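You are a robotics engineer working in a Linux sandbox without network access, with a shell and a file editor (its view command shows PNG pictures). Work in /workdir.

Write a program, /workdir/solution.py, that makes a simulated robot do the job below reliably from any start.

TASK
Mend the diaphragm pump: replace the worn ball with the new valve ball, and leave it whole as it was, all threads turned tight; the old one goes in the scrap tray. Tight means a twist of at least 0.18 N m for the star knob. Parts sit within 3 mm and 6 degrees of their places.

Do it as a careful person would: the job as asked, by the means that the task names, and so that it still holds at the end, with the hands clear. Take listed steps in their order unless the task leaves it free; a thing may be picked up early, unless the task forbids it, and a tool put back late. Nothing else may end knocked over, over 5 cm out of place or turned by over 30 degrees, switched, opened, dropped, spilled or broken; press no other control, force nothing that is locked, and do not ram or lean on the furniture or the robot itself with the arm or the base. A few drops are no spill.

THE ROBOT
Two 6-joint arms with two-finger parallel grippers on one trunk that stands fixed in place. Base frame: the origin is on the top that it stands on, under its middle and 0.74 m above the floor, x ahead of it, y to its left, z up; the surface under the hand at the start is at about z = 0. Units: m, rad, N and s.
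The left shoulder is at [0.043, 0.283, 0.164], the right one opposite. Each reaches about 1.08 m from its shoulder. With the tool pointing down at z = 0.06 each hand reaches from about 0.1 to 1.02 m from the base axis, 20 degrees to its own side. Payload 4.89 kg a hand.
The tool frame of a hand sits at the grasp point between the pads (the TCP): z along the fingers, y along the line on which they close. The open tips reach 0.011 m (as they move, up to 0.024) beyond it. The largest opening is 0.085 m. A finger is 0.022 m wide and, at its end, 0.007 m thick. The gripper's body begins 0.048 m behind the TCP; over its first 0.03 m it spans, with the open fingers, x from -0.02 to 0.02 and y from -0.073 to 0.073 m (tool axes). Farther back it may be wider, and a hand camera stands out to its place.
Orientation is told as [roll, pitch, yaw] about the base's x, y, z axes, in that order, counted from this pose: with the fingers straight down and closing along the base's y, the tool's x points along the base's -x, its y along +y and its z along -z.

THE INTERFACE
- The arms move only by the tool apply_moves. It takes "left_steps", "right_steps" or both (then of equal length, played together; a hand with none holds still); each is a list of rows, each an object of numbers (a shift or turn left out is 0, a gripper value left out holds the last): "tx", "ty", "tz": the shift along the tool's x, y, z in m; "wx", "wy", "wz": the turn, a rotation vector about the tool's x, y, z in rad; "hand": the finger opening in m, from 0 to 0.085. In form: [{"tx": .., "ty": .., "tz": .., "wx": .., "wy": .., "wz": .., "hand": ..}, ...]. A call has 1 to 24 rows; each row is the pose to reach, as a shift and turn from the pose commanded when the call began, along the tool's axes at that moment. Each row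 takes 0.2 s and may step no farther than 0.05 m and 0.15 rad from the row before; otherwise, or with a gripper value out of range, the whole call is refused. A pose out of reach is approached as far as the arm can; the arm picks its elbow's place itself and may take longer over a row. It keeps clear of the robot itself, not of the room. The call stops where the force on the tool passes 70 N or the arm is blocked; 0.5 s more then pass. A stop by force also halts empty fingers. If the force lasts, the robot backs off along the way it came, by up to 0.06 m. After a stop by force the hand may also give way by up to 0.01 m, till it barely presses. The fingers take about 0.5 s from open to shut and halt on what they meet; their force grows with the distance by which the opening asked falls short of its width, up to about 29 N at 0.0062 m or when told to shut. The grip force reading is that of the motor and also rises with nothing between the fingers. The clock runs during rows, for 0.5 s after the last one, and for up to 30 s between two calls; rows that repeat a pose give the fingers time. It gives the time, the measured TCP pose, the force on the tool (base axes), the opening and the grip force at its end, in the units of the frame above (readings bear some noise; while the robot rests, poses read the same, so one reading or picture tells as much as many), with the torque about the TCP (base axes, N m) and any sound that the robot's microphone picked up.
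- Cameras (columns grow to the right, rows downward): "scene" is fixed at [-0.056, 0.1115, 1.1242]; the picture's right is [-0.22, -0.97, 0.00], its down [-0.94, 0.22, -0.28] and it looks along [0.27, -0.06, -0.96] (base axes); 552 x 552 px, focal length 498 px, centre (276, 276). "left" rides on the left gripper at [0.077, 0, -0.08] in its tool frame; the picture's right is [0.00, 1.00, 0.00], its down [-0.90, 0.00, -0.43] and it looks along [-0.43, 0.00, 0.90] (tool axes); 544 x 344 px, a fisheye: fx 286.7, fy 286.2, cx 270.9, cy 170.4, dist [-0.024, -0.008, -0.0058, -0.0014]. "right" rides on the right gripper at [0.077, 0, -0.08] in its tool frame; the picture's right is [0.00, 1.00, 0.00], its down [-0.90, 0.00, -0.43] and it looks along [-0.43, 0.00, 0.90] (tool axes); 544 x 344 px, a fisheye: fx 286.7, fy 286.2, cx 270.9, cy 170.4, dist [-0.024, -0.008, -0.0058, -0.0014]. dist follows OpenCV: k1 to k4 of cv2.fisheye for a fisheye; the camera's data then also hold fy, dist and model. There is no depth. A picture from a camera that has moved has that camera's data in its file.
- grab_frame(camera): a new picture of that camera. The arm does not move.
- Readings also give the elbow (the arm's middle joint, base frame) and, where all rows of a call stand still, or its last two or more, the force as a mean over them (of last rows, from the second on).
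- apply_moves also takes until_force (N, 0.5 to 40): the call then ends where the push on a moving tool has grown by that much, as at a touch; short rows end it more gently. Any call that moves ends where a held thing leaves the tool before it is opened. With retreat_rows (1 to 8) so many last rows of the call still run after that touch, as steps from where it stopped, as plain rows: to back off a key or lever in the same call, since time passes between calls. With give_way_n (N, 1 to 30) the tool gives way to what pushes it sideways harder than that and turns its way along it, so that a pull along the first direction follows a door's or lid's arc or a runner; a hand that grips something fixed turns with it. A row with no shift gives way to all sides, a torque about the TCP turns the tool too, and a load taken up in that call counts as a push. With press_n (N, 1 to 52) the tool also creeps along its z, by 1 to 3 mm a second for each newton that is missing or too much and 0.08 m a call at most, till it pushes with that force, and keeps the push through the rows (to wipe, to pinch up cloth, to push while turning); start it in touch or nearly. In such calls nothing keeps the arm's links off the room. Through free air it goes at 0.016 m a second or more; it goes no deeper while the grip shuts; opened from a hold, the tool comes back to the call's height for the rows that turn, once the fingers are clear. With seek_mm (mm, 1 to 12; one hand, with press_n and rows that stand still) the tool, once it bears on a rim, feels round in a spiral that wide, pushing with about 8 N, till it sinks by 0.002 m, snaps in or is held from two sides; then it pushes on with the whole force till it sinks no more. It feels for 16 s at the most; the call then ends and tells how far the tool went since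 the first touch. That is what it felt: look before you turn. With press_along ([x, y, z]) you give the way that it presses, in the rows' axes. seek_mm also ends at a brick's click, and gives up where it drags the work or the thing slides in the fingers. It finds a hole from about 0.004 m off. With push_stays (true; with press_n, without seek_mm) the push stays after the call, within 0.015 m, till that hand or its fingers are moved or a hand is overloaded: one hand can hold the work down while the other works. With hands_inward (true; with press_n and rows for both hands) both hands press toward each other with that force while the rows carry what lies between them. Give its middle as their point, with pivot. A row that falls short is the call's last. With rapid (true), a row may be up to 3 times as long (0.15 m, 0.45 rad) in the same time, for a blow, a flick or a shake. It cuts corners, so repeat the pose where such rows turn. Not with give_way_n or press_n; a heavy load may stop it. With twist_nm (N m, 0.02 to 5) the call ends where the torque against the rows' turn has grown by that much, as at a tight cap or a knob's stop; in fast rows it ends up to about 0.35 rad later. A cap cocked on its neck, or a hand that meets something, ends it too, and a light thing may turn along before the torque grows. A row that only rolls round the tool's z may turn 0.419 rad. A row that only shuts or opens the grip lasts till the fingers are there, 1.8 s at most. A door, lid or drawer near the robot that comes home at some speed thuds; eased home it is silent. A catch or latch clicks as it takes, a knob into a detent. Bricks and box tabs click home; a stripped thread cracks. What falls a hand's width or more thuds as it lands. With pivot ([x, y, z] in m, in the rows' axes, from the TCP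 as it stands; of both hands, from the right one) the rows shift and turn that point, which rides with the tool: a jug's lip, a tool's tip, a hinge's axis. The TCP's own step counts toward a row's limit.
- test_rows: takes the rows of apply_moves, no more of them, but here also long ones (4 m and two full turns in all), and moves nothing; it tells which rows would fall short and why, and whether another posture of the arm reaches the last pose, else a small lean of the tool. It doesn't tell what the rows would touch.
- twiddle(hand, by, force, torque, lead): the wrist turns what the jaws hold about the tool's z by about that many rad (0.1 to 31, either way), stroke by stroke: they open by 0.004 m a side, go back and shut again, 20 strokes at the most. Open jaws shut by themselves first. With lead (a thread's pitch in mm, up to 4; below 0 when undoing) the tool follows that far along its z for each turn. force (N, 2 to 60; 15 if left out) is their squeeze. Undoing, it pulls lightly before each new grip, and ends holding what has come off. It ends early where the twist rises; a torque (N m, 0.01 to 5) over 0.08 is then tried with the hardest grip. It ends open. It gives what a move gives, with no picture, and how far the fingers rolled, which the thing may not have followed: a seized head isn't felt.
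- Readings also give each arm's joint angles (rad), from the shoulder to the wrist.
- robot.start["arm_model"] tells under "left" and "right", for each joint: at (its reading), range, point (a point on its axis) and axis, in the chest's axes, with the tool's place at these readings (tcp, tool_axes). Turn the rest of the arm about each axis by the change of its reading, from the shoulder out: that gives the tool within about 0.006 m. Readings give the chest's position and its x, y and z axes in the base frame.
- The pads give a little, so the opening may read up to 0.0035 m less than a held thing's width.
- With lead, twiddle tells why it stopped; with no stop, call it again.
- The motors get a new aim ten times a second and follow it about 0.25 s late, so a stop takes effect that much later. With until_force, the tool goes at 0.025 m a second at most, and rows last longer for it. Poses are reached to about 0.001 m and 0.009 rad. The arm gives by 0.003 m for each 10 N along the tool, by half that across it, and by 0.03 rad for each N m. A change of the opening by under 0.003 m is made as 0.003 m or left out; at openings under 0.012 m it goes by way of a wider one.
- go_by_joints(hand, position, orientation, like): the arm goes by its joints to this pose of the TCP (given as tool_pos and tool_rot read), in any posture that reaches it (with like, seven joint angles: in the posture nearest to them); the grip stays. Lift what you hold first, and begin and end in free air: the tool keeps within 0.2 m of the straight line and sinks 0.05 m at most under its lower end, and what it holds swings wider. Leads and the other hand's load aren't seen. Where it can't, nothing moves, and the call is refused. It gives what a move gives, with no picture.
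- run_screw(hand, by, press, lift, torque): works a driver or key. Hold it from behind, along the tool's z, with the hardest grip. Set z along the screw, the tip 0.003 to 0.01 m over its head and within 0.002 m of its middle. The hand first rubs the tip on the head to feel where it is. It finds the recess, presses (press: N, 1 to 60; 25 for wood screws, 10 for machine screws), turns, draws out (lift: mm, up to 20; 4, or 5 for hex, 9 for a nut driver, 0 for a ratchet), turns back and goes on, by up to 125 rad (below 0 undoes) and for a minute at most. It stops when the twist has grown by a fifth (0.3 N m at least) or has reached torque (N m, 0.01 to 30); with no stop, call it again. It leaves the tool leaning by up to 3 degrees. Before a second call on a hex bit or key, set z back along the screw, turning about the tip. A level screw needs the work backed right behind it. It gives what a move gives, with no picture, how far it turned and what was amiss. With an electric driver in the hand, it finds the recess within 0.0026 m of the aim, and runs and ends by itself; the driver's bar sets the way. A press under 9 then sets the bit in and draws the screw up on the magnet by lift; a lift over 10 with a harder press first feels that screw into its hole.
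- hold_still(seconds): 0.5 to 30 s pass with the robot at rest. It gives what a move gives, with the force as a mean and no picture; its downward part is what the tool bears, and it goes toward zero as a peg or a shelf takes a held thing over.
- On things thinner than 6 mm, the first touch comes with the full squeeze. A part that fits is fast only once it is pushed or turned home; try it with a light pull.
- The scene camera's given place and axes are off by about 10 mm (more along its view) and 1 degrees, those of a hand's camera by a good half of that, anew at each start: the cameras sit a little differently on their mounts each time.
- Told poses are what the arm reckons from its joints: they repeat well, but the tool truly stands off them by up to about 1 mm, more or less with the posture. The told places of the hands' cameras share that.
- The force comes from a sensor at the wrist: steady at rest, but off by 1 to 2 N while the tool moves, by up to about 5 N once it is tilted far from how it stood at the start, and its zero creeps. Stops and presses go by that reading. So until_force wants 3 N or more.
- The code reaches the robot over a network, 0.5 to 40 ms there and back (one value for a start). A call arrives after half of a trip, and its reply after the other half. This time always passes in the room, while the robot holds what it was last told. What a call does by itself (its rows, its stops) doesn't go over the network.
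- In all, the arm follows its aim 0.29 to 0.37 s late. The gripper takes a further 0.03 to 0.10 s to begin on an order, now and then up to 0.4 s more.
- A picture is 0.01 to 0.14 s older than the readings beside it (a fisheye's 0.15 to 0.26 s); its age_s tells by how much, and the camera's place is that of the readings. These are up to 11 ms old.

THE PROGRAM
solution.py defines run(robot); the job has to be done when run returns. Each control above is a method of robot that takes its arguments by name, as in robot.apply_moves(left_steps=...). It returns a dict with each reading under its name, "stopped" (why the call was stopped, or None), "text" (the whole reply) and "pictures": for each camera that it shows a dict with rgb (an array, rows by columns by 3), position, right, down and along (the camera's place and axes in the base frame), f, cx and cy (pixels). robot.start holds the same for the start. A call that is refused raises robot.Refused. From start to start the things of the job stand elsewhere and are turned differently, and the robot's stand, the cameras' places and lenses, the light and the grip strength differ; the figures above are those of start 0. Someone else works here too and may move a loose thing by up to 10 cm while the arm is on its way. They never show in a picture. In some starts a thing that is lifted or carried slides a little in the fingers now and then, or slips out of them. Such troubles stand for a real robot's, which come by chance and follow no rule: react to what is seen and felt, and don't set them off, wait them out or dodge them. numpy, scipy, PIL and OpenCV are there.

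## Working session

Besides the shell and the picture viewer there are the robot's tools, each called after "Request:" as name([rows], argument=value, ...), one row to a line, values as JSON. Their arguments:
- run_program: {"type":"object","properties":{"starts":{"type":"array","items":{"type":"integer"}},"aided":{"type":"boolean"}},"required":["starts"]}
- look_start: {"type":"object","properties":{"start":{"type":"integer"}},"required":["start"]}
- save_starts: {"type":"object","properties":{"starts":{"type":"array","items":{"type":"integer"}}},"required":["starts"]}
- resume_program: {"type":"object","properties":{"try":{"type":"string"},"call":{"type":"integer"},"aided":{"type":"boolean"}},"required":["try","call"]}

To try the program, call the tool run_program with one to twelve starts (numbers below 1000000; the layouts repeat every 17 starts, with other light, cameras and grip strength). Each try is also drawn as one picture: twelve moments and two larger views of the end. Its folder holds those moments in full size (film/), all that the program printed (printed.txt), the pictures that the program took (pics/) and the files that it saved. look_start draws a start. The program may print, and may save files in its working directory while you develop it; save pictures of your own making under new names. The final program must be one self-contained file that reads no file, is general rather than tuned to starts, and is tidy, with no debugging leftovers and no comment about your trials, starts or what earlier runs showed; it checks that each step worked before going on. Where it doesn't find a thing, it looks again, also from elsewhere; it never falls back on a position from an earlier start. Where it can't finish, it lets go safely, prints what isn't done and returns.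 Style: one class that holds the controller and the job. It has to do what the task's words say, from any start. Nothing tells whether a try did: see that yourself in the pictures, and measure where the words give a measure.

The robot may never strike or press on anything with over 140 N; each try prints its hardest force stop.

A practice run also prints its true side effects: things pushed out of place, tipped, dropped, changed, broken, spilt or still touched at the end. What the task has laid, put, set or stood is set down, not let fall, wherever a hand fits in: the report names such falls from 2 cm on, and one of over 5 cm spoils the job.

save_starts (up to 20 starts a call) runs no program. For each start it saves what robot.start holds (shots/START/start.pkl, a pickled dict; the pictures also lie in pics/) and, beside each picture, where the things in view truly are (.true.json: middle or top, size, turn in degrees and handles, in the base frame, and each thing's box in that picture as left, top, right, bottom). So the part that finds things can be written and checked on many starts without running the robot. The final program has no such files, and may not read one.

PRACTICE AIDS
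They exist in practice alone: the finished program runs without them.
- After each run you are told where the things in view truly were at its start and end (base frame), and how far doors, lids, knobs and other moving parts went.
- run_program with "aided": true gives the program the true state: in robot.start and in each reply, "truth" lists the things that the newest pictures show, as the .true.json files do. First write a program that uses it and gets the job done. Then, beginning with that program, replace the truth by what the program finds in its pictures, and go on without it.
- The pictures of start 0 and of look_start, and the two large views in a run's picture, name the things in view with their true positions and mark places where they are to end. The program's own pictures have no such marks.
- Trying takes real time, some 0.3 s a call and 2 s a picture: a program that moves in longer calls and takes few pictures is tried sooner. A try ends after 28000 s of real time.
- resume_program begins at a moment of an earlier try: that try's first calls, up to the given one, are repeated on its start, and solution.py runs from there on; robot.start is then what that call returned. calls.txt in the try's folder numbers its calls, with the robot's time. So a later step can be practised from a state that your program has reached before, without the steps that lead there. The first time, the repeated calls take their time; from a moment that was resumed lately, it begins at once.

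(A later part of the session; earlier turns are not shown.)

```bash
cd /workdir; cat src/c_motion.py
```

```text
class PumpMender:
    """Holds the arms' controller, the eyes and the job."""

    def __init__(self, robot):
        self.robot = robot
        self.now = robot.start
        self.arms = {hand: {key: np.array(value, float) for key, value in robot.start['arm_model'][hand].items()}
                     for hand in SIDE}
        self.aim = {hand: self.measured(hand) for hand in SIDE}      # what the arm was last told, as a transform
        self.at = {hand: self.measured_pose(hand) for hand in SIDE}  # the same as a pose
        self.hand = 'right'                                          # the hand at work; the other one waits aside
        self.held = None                                             # the name of what it holds
        self.in_hand = np.eye(4)                                     # where that sits, in the hand frame
        self.balked = []                                             # poses at which the jaws did not get a part
        self.where = {'stand': np.eye(4)}                            # the places of all known things
        self.pump_for = {}                                           # the pump's place as each arm reckons it
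        self.mount = {hand: np.eye(4) for hand in SIDE}              # corrections to the cameras' told places
        self.bench_tone = {}                                         # the bench's colour in each camera
        self.bench = self.bare = np.zeros((MAP, MAP), np.uint8)      # maps of the bench, and of where it is bare

    # ---------------------------------------------------------------- readings and rows

    def call(self, control, **arguments):
        """Use one of the robot's controls; give the reason why it didn't run to its end, or None."""
        self.now = getattr(self.robot, control)(**arguments)
        return self.now['stopped'] or ('out of reach' if 'hand out of reach' in self.now['text'] else None)

    def read(self, name, hand=None):
        return np.array(self.now[f'{hand or self.hand}_{name}'], float)

    def measured(self, hand):
        roll, pitch, yaw = self.read('tool_rot', hand)
        return frame(*self.read('tool_pos', hand), yaw, pitch) @ rigid(turn=(roll, 0, 0))

    def measured_pose(self, hand):
        joints = self.read('joint angles', hand)
        return pose_of(self.measured(hand), SIDE[hand] * (joints[6] - joints[0]))

    def holds(self, name):
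        least, most = GRIP[KIND[name]].widths
        return least < self.read('gripper_width') < most

    def book(self, pose, aim=None, free=False):
        """Book the pose that a move was sent to, and raise InterruptedError if the held part has slipped out.

        The readings correct the booking in free air, and replace it when they are far from it.
        """
        aim = frame(*pose) if aim is None else aim
        miss = np.linalg.inv(aim) @ self.measured(self.hand)
        if np.linalg.norm(miss[:3, 3]) > 0.004 or np.linalg.norm(turn_of(miss)) > 0.03:
            pose, aim = self.measured_pose(self.hand), aim @ miss
        elif free:
            aim = aim @ rigid(miss[:3, 3] * 0.75, turn_of(miss) * 0.3)
        self.at[self.hand], self.aim[self.hand] = np.array(pose), aim
        if self.held and not self.holds(self.held):
            raise InterruptedError(f'the {self.held} slipped out')

    def rows(self, poses):
        start = np.linalg.inv(self.aim[self.hand] @ FLIP)
        steps = [start @ frame(*pose) @ FLIP for pose in poses]
        return [dict(zip(('tx', 'ty', 'tz', 'wx', 'wy', 'wz'), map(float, np.r_[step[:3, 3], turn_of(step)])))
                for step in steps]

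    def send(self, rows, **limits):
        return self.call('apply_moves', **{self.hand + '_steps': rows}, **limits)

    def follow(self, poses, free=True):
        """Run through the poses; tell whether the hand got to the last one."""
        for first in range(0, len(poses), 24):
            batch = poses[first:first + 24]
            stopped = self.send(self.rows(batch))
            self.book(batch[-1], free=free and not stopped)
            if np.linalg.norm(self.at[self.hand] - batch[-1]) > (0.005 if stopped else 0.04):
                return False
        return True

    def slide(self, goal, step=0.012, free=True):
        return self.follow(line(self.at[self.hand], goal, step) or [goal], free)

    def settle(self, goal):
        """Go to a near pose and trim out what the joints' friction leaves of a sideways miss."""
        for _ in range(3):
            self.slide(goal)
            if np.linalg.norm(self.read('tool_pos')[:2] - goal[:2]) < 0.0006:
                break

    def feel(self, goal, force=3, step=0.0015):
        """Go straight toward goal until something is touched; give the way that was left, or None without a touch."""
        start = self.at[self.hand]
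        poses = line(start, goal, step)
        for first in range(0, len(poses), 24):
            batch = poses[first:first + 24]
            if self.send(self.rows(batch), until_force=force):
                way = goal[:3] - start[:3]
                share = (self.read('tool_pos') - start[:3]) @ way / (way @ way)
                self.book(start + (goal - start) * share)
                return (1 - share) * np.linalg.norm(way)
            self.book(batch[-1])
        return None

    def spin(self, angle, lead=0., **limits):
        """Roll the hand about its fingers (clockwise from above is positive), following a thread of pitch lead."""
        count = max(1, int(np.ceil(abs(angle) / 0.41)))
        turns = angle * np.arange(1, count + 1) / count
        stopped = self.send([{'wz': float(a), 'tz': float(a * lead / TURN)} for a in turns], **limits)
        if stopped or 'press_n' in limits:
            now = self.measured_pose(self.hand)
            angle, sink = self.at[self.hand][3] - now[3], self.at[self.hand][2] - now[2]
        else:
            sink = angle * lead / TURN
        self.book(self.at[self.hand] - [0, 0, sink, angle, 0], self.aim[self.hand] @ frame(z=-sink, yaw=-angle),
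                  free=not (lead or limits or stopped))
        return stopped

    def jaws(self, opening):
        self.send([{'hand': float(opening)}])

    # ---------------------------------------------------------------- planning

    def posture(self, pose, joints=None):
        """Joint angles and joint places that put the hand at pose, or None where the arm can't."""
        arm, goal = self.arms[self.hand], frame(*pose) @ FLIP
        chest = np.array(self.robot.start['chest position'])
        joints = (arm['at'] if joints is None else joints).copy()
        joints[6] = joints[0] + SIDE[self.hand] * pose[3]
        for _ in range(25):
            chain, points, axes = rigid(chest), [], []
            for point, axis, angle in zip(arm['point'], arm['axis'], joints - arm['at']):
                points.append(carry(chain, point))
                axes.append(chain[:3, :3] @ axis)
                link = rigid(turn=axis * angle)
                link[:3, 3] = point - link[:3, :3] @ point
                chain = chain @ link
            tcp = carry(chain, arm['tcp'])
            miss = np.r_[goal[:3, 3] - tcp, turn_of(goal[:3, :3] @ (chain[:3, :3] @ arm['tool_axes'].T).T)]
            if np.linalg.norm(miss) < 0.002:
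                low, high = arm['range'].T
                inside = (joints > low + 0.05) & (joints < high - 0.05) | (low == high)
                return (joints, np.array(points)) if inside.all() else None
            jacobian = np.r_[np.cross(axes, tcp - np.array(points)).T, np.transpose(axes)]
            change = jacobian.T @ np.linalg.solve(jacobian @ jacobian.T + 1e-5 * np.eye(6), miss)
            joints += change * min(1, 0.5 / np.abs(change).max())
        return None

    def from_base(self, hand, points):
        """How far points lie from the axis of this arm's base."""
        return np.linalg.norm(points[..., :2] - self.arms[hand]['point'][0][:2], axis=-1)

    def obstacles(self, without=None):
        """The planes of all known things' blocks, and the index of each block's first plane."""
        blocks = [planes @ np.linalg.inv(place) for name, place in self.where.items() if name not in (self.held, without)
                  for planes in PLANES[KIND[name]]]
        return np.concatenate(blocks), np.cumsum([0] + [len(planes) for planes in blocks[:-1]])

    def arm_fits(self, poses, obstacles):
        """Whether the arm can take these poses with its forearm and wrist clear of all things."""
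        joints = None
        for pose in poses:
            posture = self.posture(pose, joints)
            if posture is None:
                return False
            joints, points = posture
            bends = np.r_[points[3:6], [backed(pose, 0.242)[:3]]]
            links = np.concatenate([np.linspace(a, b, 5) for a, b in zip(bends, bends[1:])])
            if gap(np.c_[links, np.full(len(links), 0.06)], obstacles) < 0.005:
                return False
        return True

    def routes(self, goal, margin=0.015):
        """The corner poses of clear ways to goal: back along the fingers, across by a point between, and in again.

        The hand changes level at that point, so that a load goes as low as it can.
        """
        start, obstacles = self.at[self.hand], self.obstacles()
        spheres = hand_spheres(float(self.read('gripper_width')))
        if self.held:
            load = carry(self.in_hand, np.concatenate(BULK[KIND[self.held]])[::3])
            spheres = np.r_[spheres, np.c_[load, np.zeros(len(load))]]

        def clear(a, b, least=margin):
            return gap(placed(spheres, [a] + line(a, b, 0.015)), obstacles) >= least

        def levels(end):
            least = min(margin, gap(placed(spheres, [end]), obstacles) - 0.002)
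            stops = [backed(end, back) for back in np.arange(0, 0.5, 0.025)]
            legs = itertools.takewhile(lambda leg: leg[1][2] < 0.47 and clear(*leg, least), zip(stops, stops[1:]))
            return [end] + [top for _, top in legs]

        def crossing(stops, via, floor):
            legs = ([stop, np.r_[via[:2], stop[2], via[3:]]] for stop in stops if stop[2] >= floor)
            return next((leg for leg in legs if clear(*leg)), None)

        def effort(way):
            corners = np.array([start] + way)[:, :3]
            return np.linalg.norm(np.diff(corners, axis=0), axis=1) @ (1 + (3 if self.held else -0.5) * corners[1:, 2])

        rise, descent = levels(start), levels(goal)
        for radius, floor in itertools.product((0, 0.08, 0.16), (0, 0.3)):
            ways = []
            for share, detour in itertools.product((0, 0.25, 0.5, 0.75, 1) if radius == 0 else (0.5,),
                                                   ring(radius, 0, 8 if radius else 1)):
                via = start + (goal - start) * share + np.r_[detour, 0, 0]
                there, back = crossing(rise, via, floor), crossing(descent, via, floor)
                if there and back and clear(there[1], back[1]):
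                    ways.append(there + back[::-1] + [goal])
            yield from (way for way in sorted(ways, key=effort) if self.arm_fits(self.along(way, 0.05, 0.4), obstacles))

    def along(self, way, step, turn=0.12):
        return [pose for a, b in zip([self.at[self.hand]] + way, way) for pose in line(a, b, step, turn)]

    def shortfall(self, way):
        """Ask the robot whether its arm can go this way and keep clear of the robot itself; give its objection, or None."""
        rows, keys = self.rows(self.along(way, 0.3, 0.8)[-24:] or way), ('wx', 'wy', 'wz')
        for before, row in zip(rows, rows[1:]):     # count the turn on past half a turn
            last, turn = np.array([before[key] for key in keys]), np.array([row[key] for key in keys])
            other = turn * (1 - TURN / max(np.linalg.norm(turn), 1e-9))
            if np.linalg.norm(other - last) < np.linalg.norm(turn - last):
                row.update(zip(keys, map(float, other)))
        text = self.robot.test_rows(**{self.hand + '_steps': rows})['text']
        return text if 'fall short' in text else None

    def travel(self, goal, then=()):
        """Go to goal by a clear way, provided that the poses then can be reached from there; tell whether that worked."""
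        if self.posture(goal) is None:
            return False
        near = np.linalg.norm(goal - self.at[self.hand]) < 0.015
        for way in [[goal]] if near else itertools.islice(self.routes(goal), 30):
            objection = self.shortfall(way + list(then))
            if not objection:
                return self.follow(self.along(way, 0.015 if self.held else 0.04))
            if 'no clear posture' in objection:
                break
        return False

    def withdraw(self):
        """Bring the working hand up and aside, where it is out of the other's way."""
        aside = np.array([0.42, 0.42 * SIDE[self.hand], 0.42, 0, 0])
        if not self.travel(aside):
            self.slide(np.r_[self.at[self.hand][:2], 0.42, self.at[self.hand][3:]], 0.02)
            if not self.travel(aside):
                raise RuntimeError(f'the {self.hand} hand finds no way aside')

    def use(self, hand):
        """Make this hand the working one, and take the pump to be where its arm reckons it."""
        if hand != self.hand:
            self.withdraw()
            self.hand = hand
            if hand in self.pump_for:
                self.move_pump(self.pump_for[hand])

    def move_pump(self, place):
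        shift = place @ np.linalg.inv(self.where['pump'])
        for name in [name for name in self.where if name == 'pump' or self.on_top(name)]:
            self.where[name] = shift @ self.where[name]

    def on_pump(self, y, z):
        return self.where['pump'] @ frame(y=y, z=z)

    def on_top(self, name):
        return self.where[name][2, 3] > DECK - 0.02

    def hands_for(self, *places):
        """The hands that may work at these places: the one that holds something, else both, the nearer one first."""
        middle = np.mean([place[1, 3] for place in places])
        return [self.hand] if self.held else sorted(SIDE, key=lambda hand: -SIDE[hand] * middle - 0.005 * (hand == self.hand))

    def workable(self, name, options):
        """Of (cost, pose) options for the hand at a part, poses that are clear and differ enough, the best first."""
        spheres, obstacles = hand_spheres(GRIP[KIND[name]].opening), self.obstacles(without=name)
        ranked = []
        for cost, pose in options:
            room = gap(placed(spheres, [backed(pose, back) for back in np.linspace(0, HOVER, 4)]), obstacles)
            cost += max(0, 0.28 - self.from_base(self.hand, backed(pose, 0.242))) - min(room, 0.025)
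            for yaw in (pose[3] + np.pi) % TURN + np.array([-3, -1, 1]) * np.pi:
                if room > 0.002 and abs(yaw) < 4.5:
                    ranked.append((cost + 0.001 * abs(yaw - self.at[self.hand][3]), np.r_[pose[:3], yaw, pose[4]]))
        offered = [] if self.held else list(self.balked)
        for _, pose in sorted(ranked, key=lambda option: option[0]):
            if all((np.abs(pose - other) > [0.01, 0.01, 0.01, 0.35, 0.15]).any() for other in offered):
                if self.arm_fits([pose, backed(pose, HOVER)], obstacles):
                    offered.append(pose)
                    yield pose

    def hover(self, name, options, hands):
        """Bring the first hand that can over the best of options(); give its working pose, or None."""
        opening = GRIP[KIND[name]].opening
        for hand in hands:
            self.use(hand)
            if not self.held and abs(self.read('gripper_width') - opening) > 0.003:
                self.jaws(opening)
            for pose in itertools.islice(self.workable(name, options()), 30):
                if self.travel(backed(pose, HOVER), then=[backed(pose, -0.006)]):
                    return pose
        return None
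```

```bash
cd /workdir; cat src/d_sight.py
```

```text
    # ---------------------------------------------------------------- seeing

    def look(self):
        """A view from the working hand: its camera, and colour maps that are NaN where they tell nothing."""
        self.call('hold_still', seconds=0.5)
        picture = self.robot.grab_frame(camera=self.hand)['pictures'][self.hand]
        left, _, right = np.linalg.svd(np.transpose([picture['right'], picture['down'], picture['along']]))
        view = SimpleNamespace(hand=self.hand, eye=rigid(picture['position']), size=picture['rgb'].shape[:2],
                               focal=np.array([picture['f'], picture['fy']]), dist=np.array(picture['dist']),
                               centre=np.array([picture['cx'], picture['cy']]))
        view.eye[:3, :3] = left @ right
        tone, hidden = tones(picture['rgb']), self.hidden(view)
        maps = colour_maps(tone - self.tone_of_bench(view, tone))
        view.maps = {colour: np.where(hidden, np.nan, shares).astype(np.float32) for colour, shares in maps.items()}
        return view

    def hidden(self, view):
        """The pixels that tell nothing: the lens's border, the fingers with their load, and the leaflet's drawings."""
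        def covered(place, blocks):
            return silhouette(view, [rim(carry(self.to_camera(view) @ place, block)) for block in blocks])

        blocks = finger_blocks(float(self.read('gripper_width')))
        if self.held:
            blocks += [carry(self.in_hand, block) for block in BULK[KIND[self.held]]]
        marks = cv2.dilate(covered(self.measured(self.hand), blocks), np.ones((11, 11)))
        if 'leaflet' in self.where:
            in_front = covered(self.where['pump'], [box(0.025, 0.12, DECK, 0.18)])
            marks += covered(self.where['leaflet'], SHAPE['leaflet']) * (1 - in_front)
        from_centre = np.linalg.norm(np.moveaxis(np.indices(view.size), 0, -1) - view.centre[::-1], axis=-1)
        return (marks > 0) | (from_centre > view.focal[0])

    def tone_of_bench(self, view, tone):
        """The bench's tones in a picture. A camera's first picture tells them by the greener half of what is below it."""
        if view.hand not in self.bench_tone:
            below = np.array([ring(radius, 0, 60, *view.eye[:2, 3]) for radius in np.arange(0.02, 0.3, 0.01)])
            pixels = sample(tone, lens(view, carry(self.to_camera(view), below))).reshape(-1, 3)
            self.bench_tone[view.hand] = np.median(pixels[pixels[:, 1] < np.nanpercentile(pixels[:, 1], 40)], axis=0)
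        bench, pixels = self.bench_tone[view.hand], tone[::4, ::4].reshape(-1, 3)
        pixels = pixels[pixels[:, 2] > np.median(pixels[:, 2]) - 0.3]
        for _ in range(3):
            alike = (np.abs(pixels - bench)[:, :2] < [0.06, 0.02]).all(axis=1)
            if alike.sum() > 200:
                bench = np.median(pixels[alike], axis=0)
        return bench

    def to_camera(self, view, mount=None):
        return np.linalg.inv(view.eye @ (mount or self.mount)[view.hand])

    def probe(self, views, colour, points):
        """How much of the colour each view shows at a table of points; NaN where it doesn't see them."""
        return np.array([sample(view.maps[colour], lens(view, carry(self.to_camera(view), points))) for view in views])

    def plan(self, views, colour, z):
        """The views redrawn as maps of the level z."""
        x, y = (np.indices((MAP, MAP)) - MAP // 2) * CELL
        return self.probe(views, colour, np.dstack([x, y, np.full_like(x, z)]))

    def map_bench(self, views):
        """Mark where any view shows bare bench; the bench as a whole is the hull of its largest bare stretch."""
        bare = (np.fmin.reduce(self.plan(views, 'solid', 0)) < 0.25).astype(np.uint8)
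        self.bare = cv2.morphologyEx(bare, cv2.MORPH_OPEN, np.ones((3, 3)))
        stretches, _ = cv2.findContours(cv2.morphologyEx(bare, cv2.MORPH_OPEN, np.ones((13, 13))),
                                        cv2.RETR_EXTERNAL, cv2.CHAIN_APPROX_SIMPLE)
        if not stretches:
            raise RuntimeError('the cameras do not show the bench')
        self.bench = cv2.fillConvexPoly(np.zeros_like(bare), cv2.convexHull(max(stretches, key=cv2.contourArea)), 1)
        self.bare &= self.bench

    def scan(self, views, name):
        """Likely places of a thing on the bench: where its footprint is filled with its colour and set off all round."""
        kind, level = KIND[name], 0.012
        filled = np.nan_to_num(np.fmin.reduce(self.plan(views, 'solid', level)))
        evidence = (filled * mean_seen(self.plan(views, COLOUR[name], level), axis=0)).astype(np.float32)
        size = 2 * int(np.abs(np.concatenate(SHAPE[kind])[:, :2]).max() * 1.3 / CELL) + 13
        yaws = [0.] if kind in ('ball', 'knob') else np.radians(np.arange(-90, 90, 5))
        scores = []
        for yaw in yaws:
            inside = footprint(kind, frame(yaw=yaw), size)
            around = cv2.dilate(inside, None, iterations=5) - cv2.dilate(inside, None, iterations=2)
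            scores.append(cv2.filter2D(evidence, -1, inside / inside.sum() - around / around.sum()))
        best, turn = np.max(scores, axis=0) * self.bench, np.argmax(scores, axis=0)
        taken = [place for other, place in self.where.items() if other != name and KIND[other] == kind]
        spots = []
        while best.max() > 0.12 and len(spots) < (12 if kind == 'ball' else 5):
            row, column = np.unravel_index(best.argmax(), best.shape)
            cv2.circle(best, (int(column), int(row)), max(8, size // 8), 0, -1)
            spot = frame((row - MAP // 2) * CELL, (column - MAP // 2) * CELL, 0, yaws[turn[row, column]])
            if all(apart(spot, place) > 0.025 for place in taken):
                spots.append(spot)
        return spots

    def fit(self, views, name, place, slack, reaches=(10, 6, 3, 2)):
        """Move a thing's outline onto the edges in the views; give the fit's quality, the place and the cameras' mounts.

        slack is how far the place may be off, along and about the base's axes. The closed pump, being large and
        fixed, also serves to correct the mounts.
        """
        blocks, mount = SHAPE[KIND[name]], dict(self.mount)
        slack = np.r_[slack, np.tile(MOUNT_SLACK, 2) * (name == 'pump')]
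        if name == 'pump':
            blocks = blocks + [block + [0, 0, DECK] for block in SHAPE['manifold']]
        if KIND[name] == 'ball':
            slack[3:6] = 0
        moved = np.zeros(18)
        for reach in reaches:
            equations, matched, missing = [], [], [0]
            for view in views:
                to_camera = self.to_camera(view, mount)
                points, outward, miss, strength, solid, coloured = edges(
                    view, [carry(to_camera @ place, block) for block in blocks], COLOUR[name], reach)
                arms = points - carry(to_camera, place[:3, 3])
                of_place = np.c_[outward @ to_camera[:3, :3], np.cross(arms, outward) @ to_camera[:3, :3]]
                of_mount = [-np.c_[outward, np.cross(points, outward)] * (hand == view.hand) for hand in SIDE]
                equations.append(np.c_[np.hstack([of_place, *of_mount]) * slack, miss, strength])
                if len(miss) > 10:
                    matched.append(np.mean((np.abs(miss) < 1.5) * ramp(strength, 0.2, 0.5)) * ramp(coloured.mean(), 0.05, 0.25))
                    missing.append(np.mean(solid < 0.3))
            equations, step = np.concatenate(equations), np.zeros(18)
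            rows, miss, strength = equations[:, :18], equations[:, 18], equations[:, 19]
            for _ in range(4):
                weights = strength / (1 + ((miss - rows @ step) / (0.3 * reach)) ** 2) / 4
                step = np.linalg.solve(rows.T @ (rows * weights[:, None]) + np.eye(18), rows.T @ (weights * miss) - moved)
            moved += step
            shift, turn, *of_mounts = np.split(step * slack, [3, 6, 12])
            place = rigid(place[:3, 3] + shift, turn) @ rigid(-place[:3, 3]) @ place
            mount = {hand: mount[hand] @ rigid(change[:3], change[3:]) for hand, change in zip(SIDE, of_mounts)}
        counted = max(min(2, len(views)), len(views) // 3)
        return SimpleNamespace(quality=sum(sorted(matched)[-counted:]) / counted - max(missing), place=place, mount=mount)

    def homes(self, name):
        """The free places on the pump where a part of this kind belongs."""
        kind = KIND[name]
        if kind == 'ball' and not self.on_top('manifold'):
            places = [self.on_pump(end * SEAT, SEAT_LEVEL) for end in (-1, 1)]
        elif kind == 'knob':
            places = [self.on_pump(KNOBS[name] * STUD, SLEEVE_TOP)]
        else:
            places = [self.on_pump(0, DECK)] if kind == 'manifold' else []
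        others = [place for other, place in self.where.items() if other != name and KIND[other] == kind]
        return [place for place in places if all(apart(place, other) > 0.01 for other in others)]

    def at_home(self, name, place):
        return any(apart(place, home) < 0.012 for home in self.homes(name))

    def confirm(self, views, name, place):
        """The place of a thing if the views show it at or close by this one, else None.

        On the pump a ball is known by its colour, and the manifold by the dark hole of its port.
        """
        def seen(colour, radius, z):
            return mean_seen(self.probe(views, colour, carry(place, ring(radius, z))[None]))

        kind, at_home = KIND[name], self.at_home(name, place)
        if at_home and kind == 'ball':
            return place if seen(COLOUR[name], 0.003, -0.006) > 0.5 else None
        if at_home and kind == 'manifold':
            return place if seen('shade', 0.004, 0.054) - seen('shade', 0.0115, 0.054) > 0.2 else None
        fits = [self.fit(views, name, place @ frame(yaw=k * NOTCH / 2), ON_STUD if at_home else FLAT)
                for k in ((0, -1, 1, 2) if kind == 'knob' else (0,))]
        best = max(fits, key=lambda fit: fit.quality)
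        return best.place if best.quality > 0.25 else None

    def find(self, name, views):
        """Find a thing in the views, in its place on the pump or however it lies; book it and tell whether that worked."""
        kind = KIND[name]
        for home in self.homes(name):
            place = self.confirm(views, name, home)
            if place is not None:
                self.where[name] = place
                return True
        rests = [frame(yaw=np.radians(yaw), tilt=np.radians(tilt)) for tilt, yaws in RESTS.get(kind, [(0, (0,))]) for yaw in yaws]
        middle = np.concatenate(SHAPE[kind]).mean(axis=0) * [0, 0, 1]
        rests = [rigid([*-carry(rest, middle)[:2], -lowest(kind, rest)]) @ rest for rest in rests]
        fits = [self.fit(views, name, spot @ rest, FLAT) for spot in self.scan(views, name) for rest in rests]
        fits.sort(key=lambda fit: -fit.quality)
        if kind in GRIP:    # it may lie on top of something, or askew
            for flat in fits[:3]:
                loose = self.fit(views, name, flat.place, LOOSE)
                loose.quality -= 0.12
                fits += [loose] if lowest(kind, loose.place) > -0.002 else []
        best = max(fits, key=lambda fit: fit.quality, default=None)
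        if best is None or best.quality < GOOD_FIT[kind]:
            return False
        self.where[name], self.mount = best.place, best.mount
        return True

    def look_round(self, spot, hands):
        """Views of a spot from three sides, taken from as near above it as the first hand that can gets."""
        stands = [np.r_[spot[:2] + shift[:2], z] for z in (0.25, 0.33, 0.42) for radius in (0, 0.08, 0.16, 0.24)
                  for shift in ring(radius, 0, 8 if radius else 1)]
        stands.sort(key=lambda stand: np.linalg.norm(stand[:2] - spot[:2]) + stand[2])
        views = []
        for hand in hands:
            self.use(hand)
            middle = SIDE[hand] * -abs(np.arctan2(*(spot[:2] - self.arms[hand]['point'][0][:2])[::-1]))
            yaws = sorted(middle + np.array([-1, 0, 1]) * TURN / 3, reverse=bool(self.at[hand][3] > middle))
            for yaw in yaws:
                poses = (np.r_[stand, yaw, 0] for stand in stands if self.from_base(hand, stand) > 0.27)
                poses = (pose for pose in poses if gap(placed(hand_spheres(0.085), [pose]), self.obstacles()) > 0.02)
                if any(self.travel(pose) for pose in itertools.islice(poses, 25)):
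                    views.append(self.look())
            if len(views) > 1:
                break
        return views

    def search(self, name):
        """Look for a thing: round where it was last known, then all over the bench."""
        last = self.where.pop(name, frame(0.2))[:2, 3]
        spots = (np.argwhere(self.bench[20::55, 20::55]) * 55 + 20 - MAP // 2) * CELL
        spots = [last] + sorted(spots, key=lambda spot: np.linalg.norm(spot - last))
        while spots:
            spot = spots[0]
            spots = [other for other in spots if np.linalg.norm(other - spot) > 0.12]
            views = self.look_round(spot, self.hands_for(frame(*spot)))
            if views and self.find(name, views):
                found = self.where[name][:2, 3]
                if np.linalg.norm(found - spot) < 0.1:
                    return
                spots.insert(0, found)
                del self.where[name]
        raise RuntimeError(f'the {name} is nowhere to be seen')

    def look_again(self, name):
        """See whether a thing is where it is taken to be, and correct its place; if it isn't, search for it."""
        place = self.confirm([self.look()], name, self.where[name])
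        if place is None:
            self.search(name)
        elif not self.at_home(name, place):
            self.where[name] = place
        return place is not None

    def survey(self):
        """Look over the bench with both hands, calibrate their cameras on the pump, and find all things."""
        views = []
        for hand, side in SIDE.items():
            self.use(hand)
            for x, y, quarters in (0.17, 0.18, 0), (0.22, 0.24, -1), (0.24, 0.12, -2):
                if self.travel(np.array([x, y * side, 0.42, quarters * side * TURN / 4, 0])):
                    views.append(self.look())
        if not views:
            raise RuntimeError('no hand gets over the bench')
        self.map_bench(views)
        if not self.find('pump', views):
            self.search('pump')
        self.where['manifold'] = self.on_pump(0, DECK)
        self.find('leaflet', views)
        for hand in 'right', 'left':
            views += self.look_round(self.where['pump'][:2, 3], [hand])
            fit = self.fit([view for view in views if view.hand == hand], 'pump', self.where['pump'], FLAT, (14, 10, 6, 3, 2, 2))
            if fit.quality < GOOD_FIT['pump']:
                raise RuntimeError(f'the {hand} camera does not make out the pump')
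            self.pump_for[hand], self.mount = fit.place, fit.mount
            self.move_pump(fit.place)
        self.map_bench(views)
        for name in 'leaflet', 'rest':
            self.find(name, views)
        for name in [name for name in (*KNOBS, 'tray', 'new ball') if not self.find(name, views)]:
            self.search(name)
```

```bash
cd /workdir; cat src/e_job.py src/x_aid.py
```

```text
    # ---------------------------------------------------------------- taking and putting

    @staticmethod
    def righting(in_hand):
        """The tilt of the hand at which a part that sits so in it stands upright."""
        return -np.arctan2(in_hand[0, 2], in_hand[2, 2])

    def held_straight(self):
        """Whether the held part can go onto the pump as it sits in the jaws."""
        straight = np.linalg.norm(self.in_hand[:2, 2]) < 0.04 and np.linalg.norm(self.in_hand[:2, 3]) < 0.001
        return straight or KIND[self.held] == 'ball'

    def take_poses(self, name):
        """(cost, pose) for the hand round a part; one that lies over is best taken so that it can be stood up."""
        kind, place = KIND[name], self.where[name]
        grip = GRIP[kind]
        pad, floor = finger_blocks(np.mean(grip.widths))[0], lowest(kind, place) + 0.002
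        for hold in (place @ hold for hold in (grip.standing if upright(place) else grip.lying)):
            for half, tilt in itertools.product((0, np.pi), np.radians(np.arange(-45, 56, 5))):
                pose = backed(np.r_[hold[:3, 3], pose_of(hold)[3] + half, tilt], grip.depth)
                pose[2] += max(0, floor - carry(frame(*pose), pad)[:, 2].min())
                righting = self.righting(np.linalg.inv(frame(*pose)) @ place)
                cost = 0.02 * abs(tilt)
                if kind != 'ball':
                    cost += 0.05 * (abs(tilt) > 0.01) * upright(place) + 0.02 * abs(righting)
                    cost += 0.3 * abs(righting - np.clip(righting, *TILTS))
                if abs(hold[2, 1]) < 0.35:
                    yield cost, pose

    def put_poses(self, places):
        """(cost, pose) for the hand with the held part at one of the places, as upright as it gets."""
        kind = KIND[self.held]
        symmetry = GRIP[kind].symmetry
        tilts = np.radians([0, -15, 15, -30, 30]) if kind == 'ball' else [np.clip(self.righting(self.in_hand), *TILTS)]
        for (rank, place), k, tilt in itertools.product(enumerate(places), range(symmetry), tilts):
            yaw = pose_of(place)[3] - pose_of(frame(tilt=tilt) @ self.in_hand)[3] + k * TURN / symmetry
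            part = frame(yaw=yaw, tilt=tilt) @ self.in_hand
            cost = 0.002 * rank + 0.02 * abs(tilt) + 0.03 * k * (kind == 'manifold')
            yield cost, np.r_[place[:2, 3] - part[:2, 3], lowest(kind, place) - lowest(kind, part), yaw, tilt]

    def free_places(self, name, near, hands):
        """Places on bare bench where one of these hands can set a part down, with room round it; the best first."""
        free = self.bare.copy()
        for other, place in self.where.items():
            if other != name and (other == 'manifold' or not other.endswith(name)):
                free[cv2.dilate(footprint(KIND[other], place, MAP), None, iterations=14 * (KIND[other] == 'ball')) > 0] = 0
        room = cv2.distanceTransform(free, cv2.DIST_L2, 5) * CELL
        spots = (np.moveaxis(np.indices((MAP, MAP)), 0, -1)[::6, ::6] - MAP // 2) * CELL
        reached = np.any([(self.from_base(hand, spots) > 0.28) & (spots[..., 1] * SIDE[hand] > -0.06) for hand in hands], axis=0)
        found = []
        for turn in np.radians([0, -30, 30, -60, 60, 90] if name == 'manifold' else [0]):
            yaw = pose_of(near)[3] + turn
            around = cv2.erode(room, footprint(KIND[name], frame(yaw=yaw), 81))[::6, ::6]
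            cost = np.linalg.norm(spots - near[:2, 3], axis=-1) - 3 * np.minimum(around, 0.055) + 0.05 * abs(turn)
            fits = reached & (around > 0.02)
            found += [(cost, *spot, yaw) for cost, spot in zip(cost[fits], spots[fits])]
        return [frame(x, y, -lowest(KIND[name], np.eye(4)), yaw) for _, x, y, yaw in sorted(found)[:20]]

    def take(self, name, bound_for):
        """One try at seeing a part from close by, closing the jaws on it and lifting it."""
        pose = self.hover(name, lambda: self.take_poses(name), self.hands_for(self.where[name], bound_for))
        if pose is None:
            self.balked = []
            self.search(name)
            return False
        in_hand = np.linalg.inv(frame(*pose)) @ self.where[name]
        if not self.look_again(name):
            return False
        seen = pose_of(self.where[name] @ np.linalg.inv(in_hand), pose[3])
        if np.linalg.norm((seen - pose) * [1, 1, 1, 0.02, 0]) > 0.003:
            return False
        threaded = name in KNOBS and self.at_home(name, self.where[name])
        if threaded:
            seen[:2] = self.homes(name)[0][:2, 3]
            least, most = self.stroke_ends(seen)
            self.spin(self.at[self.hand][3] - least)
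            seen[3] = least
        self.settle(backed(seen, 0.035))
        if (self.feel(seen, force=4, step=0.003) or 0) < 0.003:
            self.jaws(0)
            if self.holds(name) and (not threaded or self.unscrew(name, most - least)):
                self.held, self.in_hand = name, in_hand
        if not self.held:
            self.balked.append(pose)
            self.jaws(GRIP[KIND[name]].opening)
        self.slide(backed(self.at[self.hand], 0.03 if self.held and threaded else HOVER), 0.01)
        return self.held == name

    def put(self, places, onto=None):
        """One try at setting the held part down by touch at one of the places; tell whether the hand got there."""
        name = self.held
        pose = self.hover(name, lambda: self.put_poses(places), [self.hand])
        if pose is None:
            return False
        if onto:
            taken_for = self.where[onto]
            if not self.look_again(onto) or apart(taken_for, self.where[onto]) > 0.006:
                return True
        over_studs = name == 'manifold' and pose[2] > DECK
        self.settle(backed(pose, HOVER if over_studs else 0.025))
        above = (self.feel(backed(pose, -0.006)) or 0) - 0.006
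        if over_studs and above > 0.003:
            self.send([{}], press_n=8, **({'seek_mm': 4} if above > 0.03 else {}))
            self.book(self.measured_pose(self.hand), self.measured(self.hand))
            above = self.at[self.hand][2] - pose[2]
        if above < 0.018:
            place = frame(*pose) @ self.in_hand
            self.held, self.where[name] = None, rigid(place[:3, 3]) if KIND[name] == 'ball' else place
            self.jaws(GRIP[KIND[name]].opening)
        self.slide(backed(pose, HOVER))
        if self.held:
            return False
        self.look_again(name)
        return True

    def set_aside(self, near):
        if not self.put(self.free_places(self.held, near, [self.hand])):
            self.bare[cv2.dilate(footprint(KIND[self.held], self.aim[self.hand] @ self.in_hand, MAP), None) > 0] = 0

    def bring(self, name, place, onto=None):
        """One try at getting a part to place(); if this hand or this hold won't do, it is set down to be taken anew."""
        if self.held == name or self.take(name, place()):
            if not (self.held_straight() and self.put([place()], onto)):
                self.set_aside(place())

    # ---------------------------------------------------------------- the knobs

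    def stroke_ends(self, pose):
        """The least and the greatest yaw that the wrist can turn to at pose, in steps that meet the knob alike."""
        ends = []
        for way in (-1, 1):
            end = pose
            while True:
                beyond = end + [0, 0, 0, way * (NOTCH + 0.04), 0]
                if self.posture(beyond) is None or self.shortfall([pose, beyond]):
                    break
                end = end + [0, 0, 0, way * NOTCH, 0]
            ends.append(end[3])
        return ends

    def on_thread(self):
        """Try the knob in the jaws with a light pull."""
        pose = self.at[self.hand]
        if self.feel(backed(pose, 0.006), force=5, step=0.001) is None:
            return False
        self.slide(pose, free=False)
        return True

    def unscrew(self, name, stroke):
        """Undo the knob in the jaws stroke by stroke; tell whether it came off."""
        pose = self.at[self.hand]
        for _ in range(14):
            self.spin(-stroke, PITCH)
            if not self.on_thread():
                return True
            self.jaws(GRIP['knob'].opening)
            self.spin(stroke)
            self.settle(np.r_[pose[:2], self.at[self.hand][2], pose[3:]])
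            self.jaws(0)
            if not self.holds(name):
                break
        return False

    def start_thread(self, top):
        """Set the held knob on the top of a stud and turn it till it holds; give the turn made, or None."""
        pose = self.hover(self.held, lambda: self.put_poses([top]), [self.hand])
        if pose is None:
            return None
        least, pose[3] = self.stroke_ends(pose)
        for shift in np.r_[np.zeros((2, 3)), ring(0.002, 0, 5)]:
            self.spin(self.at[self.hand][3] - pose[3])
            tried = pose + np.r_[shift, 0, 0]
            self.settle(backed(tried, 0.02))
            self.feel(backed(tried, -0.006))
            self.spin(pose[3] - least, press_n=4)
            if self.on_thread():
                return pose[3] - least
            self.slide(backed(self.at[self.hand], 0.025))
        return None

    def screw_on(self, name):
        """One try at getting a knob onto its stud, running it down and tightening it."""
        grip, top = GRIP['knob'], lambda: self.on_pump(KNOBS[name] * STUD, STUD_TOP)
        if self.held != name and not self.take(name, top()):
            return False
        turned = self.held_straight() and self.start_thread(top())
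        if not turned:
            self.set_aside(top())
            return False
        self.held, self.where[name] = None, self.homes(name)[0]
        free_turn = (STUD_TOP - SLEEVE_TOP) / PITCH * TURN - TURN / 2
        x, y, z = top()[:3, 3] + [0, 0, grip.standing[0][2, 3] + grip.depth]
        while True:
            self.jaws(grip.opening)
            least, most = self.stroke_ends(self.at[self.hand])
            self.spin(self.at[self.hand][3] - most)
            self.settle(np.array([x, y, z - turned / TURN * PITCH, most, 0]))
            stroke = min(most - least, NOTCH * ((free_turn - turned) // NOTCH))
            if stroke < 1:
                break
            self.jaws(0)
            if self.spin(stroke, PITCH, twist_nm=0.2):
                free_turn = turned
            turned += most - self.at[self.hand][3]
        for _ in range(5):
            stopped = self.call('twiddle', hand=self.hand, by=31., force=20, lead=PITCH * 1000, torque=TIGHT)
            self.book(self.measured_pose(self.hand), self.measured(self.hand))
            if stopped:
                break
        run_down = z - self.at[self.hand][2] > STUD_TOP - SLEEVE_TOP - 0.003
        self.slide(backed(self.at[self.hand], HOVER))
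        if run_down and 'rose to the torque' in (stopped or ''):
            return self.look_again(name) or self.on_top(name)
        self.search(name)
        return False

    # ---------------------------------------------------------------- the job

    def keep_room(self):
        """Find all things, and keep the knobs off the best place for the manifold."""
        self.survey()
        for place in self.free_places('manifold', self.where['pump'], SIDE)[:1]:
            self.where['room for the manifold'] = place
        return True

    def take_off(self, name):
        """One try at getting a knob or the manifold off the pump and onto the bench."""
        home = self.homes(name)[0]
        if self.held != name and not self.on_top(name):
            return True
        bound_for = self.where.pop('room for the manifold', home) if name == 'manifold' else home
        if self.held == name or self.take(name, bound_for):
            self.set_aside(home)
        return False

    def find_balls(self, names=('worn ball', 'sound ball')):
        views = self.look_round(self.where['pump'][:2, 3], [self.hand, *SIDE])
        for name in [name for name in names if not self.find(name, views)]:
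            self.where.setdefault(name, self.where['pump'])
            self.search(name)
        return True

    def scrap(self):
        """One try at getting the worn ball into the tray."""
        in_tray = np.linalg.inv(self.where['tray']) @ self.where['worn ball']
        if not self.held and (np.abs(in_tray[:3, 3]) < [0.036, 0.056, 0.025]).all():
            return True
        self.bring('worn ball', lambda: self.where['tray'] @ frame(z=TRAY_FLOOR + BALL), onto='tray')
        return False

    def fill_seats(self):
        """One try at getting a white ball into each seat."""
        for name in 'new ball', 'sound ball':
            if self.held == name or not (self.held or self.on_top(name)):
                self.bring(name, lambda: self.homes(name)[0])
                return False
        return True

    def manifold_is_down(self):
        """Touch the top of the manifold's port to see whether it lies flat on the pump."""
        pose = self.hover('manifold', lambda: self.take_poses('manifold'), [self.hand, *SIDE])
        if pose is None:
            return False
        self.jaws(0)
        top = np.r_[pose[:2], DECK + np.concatenate(SHAPE['manifold'])[:, 2].max() - fingertip(0), pose[3:]]
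        self.settle(backed(top, 0.028))
        above = (self.feel(backed(top, -0.006)) or 0) - 0.006
        self.slide(backed(pose, HOVER))
        return abs(above) < 0.003

    def close_pump(self):
        """One try at getting the manifold back over two seated balls."""
        if self.held != 'manifold' and self.on_top('manifold'):
            if self.manifold_is_down():
                return True
            self.persist(self.take_off, 'manifold')
        if not self.held:
            self.find_balls(('new ball', 'sound ball'))
        if self.held == 'manifold' or self.persist(self.fill_seats):
            self.bring('manifold', lambda: self.homes('manifold')[0])
        return False

    def persist(self, step, *arguments):
        """Try a step until it tells that it has worked. A part that slips out on the way is looked for anew."""
        for _ in range(20):
            try:
                if step(*arguments):
                    return True
            except InterruptedError as slip:
                print(slip)
                name, self.held = self.held, None
                self.where[name] = self.aim[self.hand] @ self.in_hand
                self.search(name)
        raise RuntimeError('too many tries')

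    def let_go(self):
        """Set down what is held, at a free place or else right where it is, and get clear."""
        if self.held:
            with contextlib.suppress(InterruptedError, RuntimeError, self.robot.Refused):
                self.set_aside(self.aim[self.hand])
        pose = self.at[self.hand]
        if self.held:
            self.held = None
            self.feel(np.r_[pose[:2], 0.02, pose[3:]])
        self.jaws(0.05)
        self.slide(pose)
        self.withdraw()

    def mend(self):
        steps = [('find the things', self.keep_room),
                 *[(f'take off the {name}', self.take_off, name) for name in (*KNOBS, 'manifold')],
                 ('tell the worn ball from the sound one', self.find_balls),
                 ('put the worn ball in the scrap tray', self.scrap),
                 ('put the new ball in its seat', self.fill_seats),
                 ('put the manifold back', self.close_pump),
                 *[(f'screw the {name} tight', self.screw_on, name) for name in KNOBS]]
        try:
            while steps:
                self.persist(*steps[0][1:])
                steps.pop(0)
            print('The pump is mended.')
        except (RuntimeError, self.robot.Refused) as trouble:
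            print(f'Gave up: {trouble}. Not done:', '; '.join(step[0] for step in steps))
        try:
            self.let_go()
        except (RuntimeError, self.robot.Refused) as trouble:
            print(f'The hands may not be clear: {trouble}')


def run(robot):
    PumpMender(robot).mend()


# ---- development only: logging against the truth (the truth steers nothing)
import pickle, time, sys, traceback
TRUE = {'knob': ('star knob',), 'manifold': ('outlet manifold',), 'ball': ('valve ball', 'worn ball'),
        'tray': ('scrap tray',), 'rest': ('ball rest',), 'leaflet': ('leaflet',), 'pump': ('outlet manifold',)}
def true_place(t, kind):
    if 'top' in t: return frame(t['top'][0], t['top'][1], 0, np.radians(t['yaw'] + 90))
    c = np.array(t['centre']); yaw = np.radians(t['yaw'])
    if kind == 'ball': return frame(*c)
    if kind == 'knob': return frame(*c, yaw) @ frame(-0.0012, 0, -0.011)
    return frame(c[0], c[1], 0 if kind == 'pump' else c[2] - t['size'][2] / 2, yaw + np.pi / 2)
def r3(a): return np.round(np.array(a, float), 3).tolist()
class Spy:
    def __init__(s, robot, owner): s.r, s.o = robot, owner
    def __getattr__(s, k): return getattr(s.r, k)
    def grab_frame(s, **k):
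        o = s.r.grab_frame(**k); s.o.truth = o.get('truth') or []; return o
class Aided(PumpMender):
    def __init__(s, robot):
        super().__init__(Spy(robot, s)); s.meta = []; s.log = open('log.txt', 'w'); s.truth = []; s.fits = []; s.cpu = time.process_time()
    def say(s, *a, loud=False):
        print('%6.1f' % s.now['clock'], *a, file=s.log, flush=True)
        if loud: print('%.0f' % s.now['clock'], *a)
    def call(s, control, **k):
        cpu = time.process_time() - s.cpu
        if cpu > 2: s.say('CPU %.1f' % cpu, [f.name for f in traceback.extract_stack()[-7:-1]])
        st = super().call(control, **k); s.cpu = time.process_time()
        rows = k.get(s.hand + '_steps', [])
        extra = [l for l in s.now['text'].split('\n') if 'sound' in l or 'heard' in l or 'micro' in l]
        s.say('   ', control, len(rows), {a: b for a, b in k.items() if 'steps' not in a}, s.hand, np.round(s.measured_pose(s.hand), 4).tolist(), 'w', s.read('gripper_width'), 'F', s.read('force').tolist(), 'T', s.read('ft_torque').tolist(), (st or '')[:130], extra or '')
        if st and not k.keys() & {'until_force', 'torque', 'twist_nm', 'seek_mm'}: s.say('STOP', st[:110], r3(s.measured_pose(s.hand)), loud=True)
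        return st
    def shortfall(s, way):
        t = super().shortfall(way)
        if t and len(way) != 2: s.say('NOT IN REACH', r3(way[-1]), t[26:150])
        return t
    def look(s):
        v = super().look()
        tag = '/'.join(f.name for f in traceback.extract_stack()[-4:-1] if f.name not in ('mend', 'persist')) + ' ' + getattr(s, 'sought', '')
        s.meta.append(dict(tag=tag, cam=s.hand, truth=s.truth, held=s.held, in_hand=s.in_hand.copy(), where={k: v.copy() for k, v in s.where.items()}, clock=s.now['clock'],
                           mount=s.mount, read={k: v for k, v in s.now.items() if k not in ('pictures', 'text', 'truth', 'arm_model')}))
        pickle.dump(s.meta, open('meta.pkl', 'wb')); s.say('LOOK', len(s.meta) - 1, tag); v.truth = s.truth
        return v
    def fit(s, views, *a, **k):
        f = super().fit(views, *a, **k); s.fits.append((round(float(f.quality), 2), round(float(f.place[2, 2]), 1))); return f
    def judge(s, what, name, truth):
        kind, place = KIND[name], s.where[name]
        ts = [t for t in truth if t['name'] in TRUE[kind] and (t['name'] == 'worn ball') == (name == 'worn ball')]
        best = sorted(s.fits)[::-1]; best = best[:1] + [f for f in best if f[1] != best[0][1]][:1]; s.fits = []
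        if not ts: return s.say(what, name, r3(place[:3, 3]), 'NO TRUTH', best, loud=kind != 'leaflet')
        t = min(ts, key=lambda t: apart(true_place(t, kind), place)); T = true_place(t, kind)
        tilt = np.degrees(np.arccos(np.clip(place[2, 2], -1, 1))); odd = kind != 'ball' and (tilt > 5 or (t.get('tilt') or 0) > 5)
        if odd:
            pts = carry(place, np.concatenate(SHAPE[kind])); d = ((pts.min(0) + pts.max(0)) / 2 - t['centre']) * 1000
        else: d = (place - T)[:3, 3] * 1000
        per = {'knob': 72, 'ball': 1e-9}.get(kind, 180); dy = (np.degrees(pose_of(place)[3] - pose_of(T)[3]) + per / 2) % per - per / 2
        s.say(what, name, r3(place[:3, 3]), 'err', np.round(d, 1).tolist(), 'yaw %.1f' % dy, 'tilt %.0f/%s' % (tilt, t.get('tilt')), best, loud=odd or (np.linalg.norm(d) > (8 if kind in ('tray', 'leaflet') else 4)))
    def find(s, name, views):
        s.fits = []; ok = super().find(name, views)
        if ok: s.judge('FOUND', name, [t for v in views for t in v.truth])
        else: s.say('NOT FOUND', name, sorted(s.fits)[::-1][:3], loud=True)
        return ok
    def look_again(s, name):
        s.fits = []; s.sought = name; ok = super().look_again(name)
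        if ok: s.judge('AGAIN', name, s.truth)
        return ok
    def search(s, name):
        s.sought = name; s.say('SEARCH', name, r3(s.where.get(name, np.eye(4))[:3, 3]), s.fits[-1:], loud=True); super().search(name)
    def survey(s):
        super().survey(); s.say('SURVEYED', {h: np.round(p[:3, 3], 4).tolist() for h, p in s.pump_for.items()})
    def hover(s, name, options, hands):
        p = super().hover(name, options, hands); s.say('HOVER', name, s.hand, 'held', s.held, None if p is None else r3(p), loud=p is None); return p
    def take(s, name, bound_for):
        n = len(s.balked); ok = super().take(name, bound_for); s.say('TAKE', name, ok, 'BALKED' * (len(s.balked) > n), loud=len(s.balked) > n); return ok
    def put(s, places, onto=None):
        name = s.held; ok = super().put(places, onto); s.say('PUT', name, ok, s.held, loud=not ok); return ok
    def start_thread(s, top):
        t = super().start_thread(top); s.say('THREAD', t, loud=not t); return t
    def persist(s, step, *a):
        s.say('STEP', step.__name__, a); return super().persist(step, *a)
def run(robot):
    m = Aided(robot); t = time.process_time()
    try: m.mend()
    except Exception: print(traceback.format_exc()[-900:])
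    print('END %.0f' % m.now['clock'], 'cpu', round(time.process_time() - t))
```

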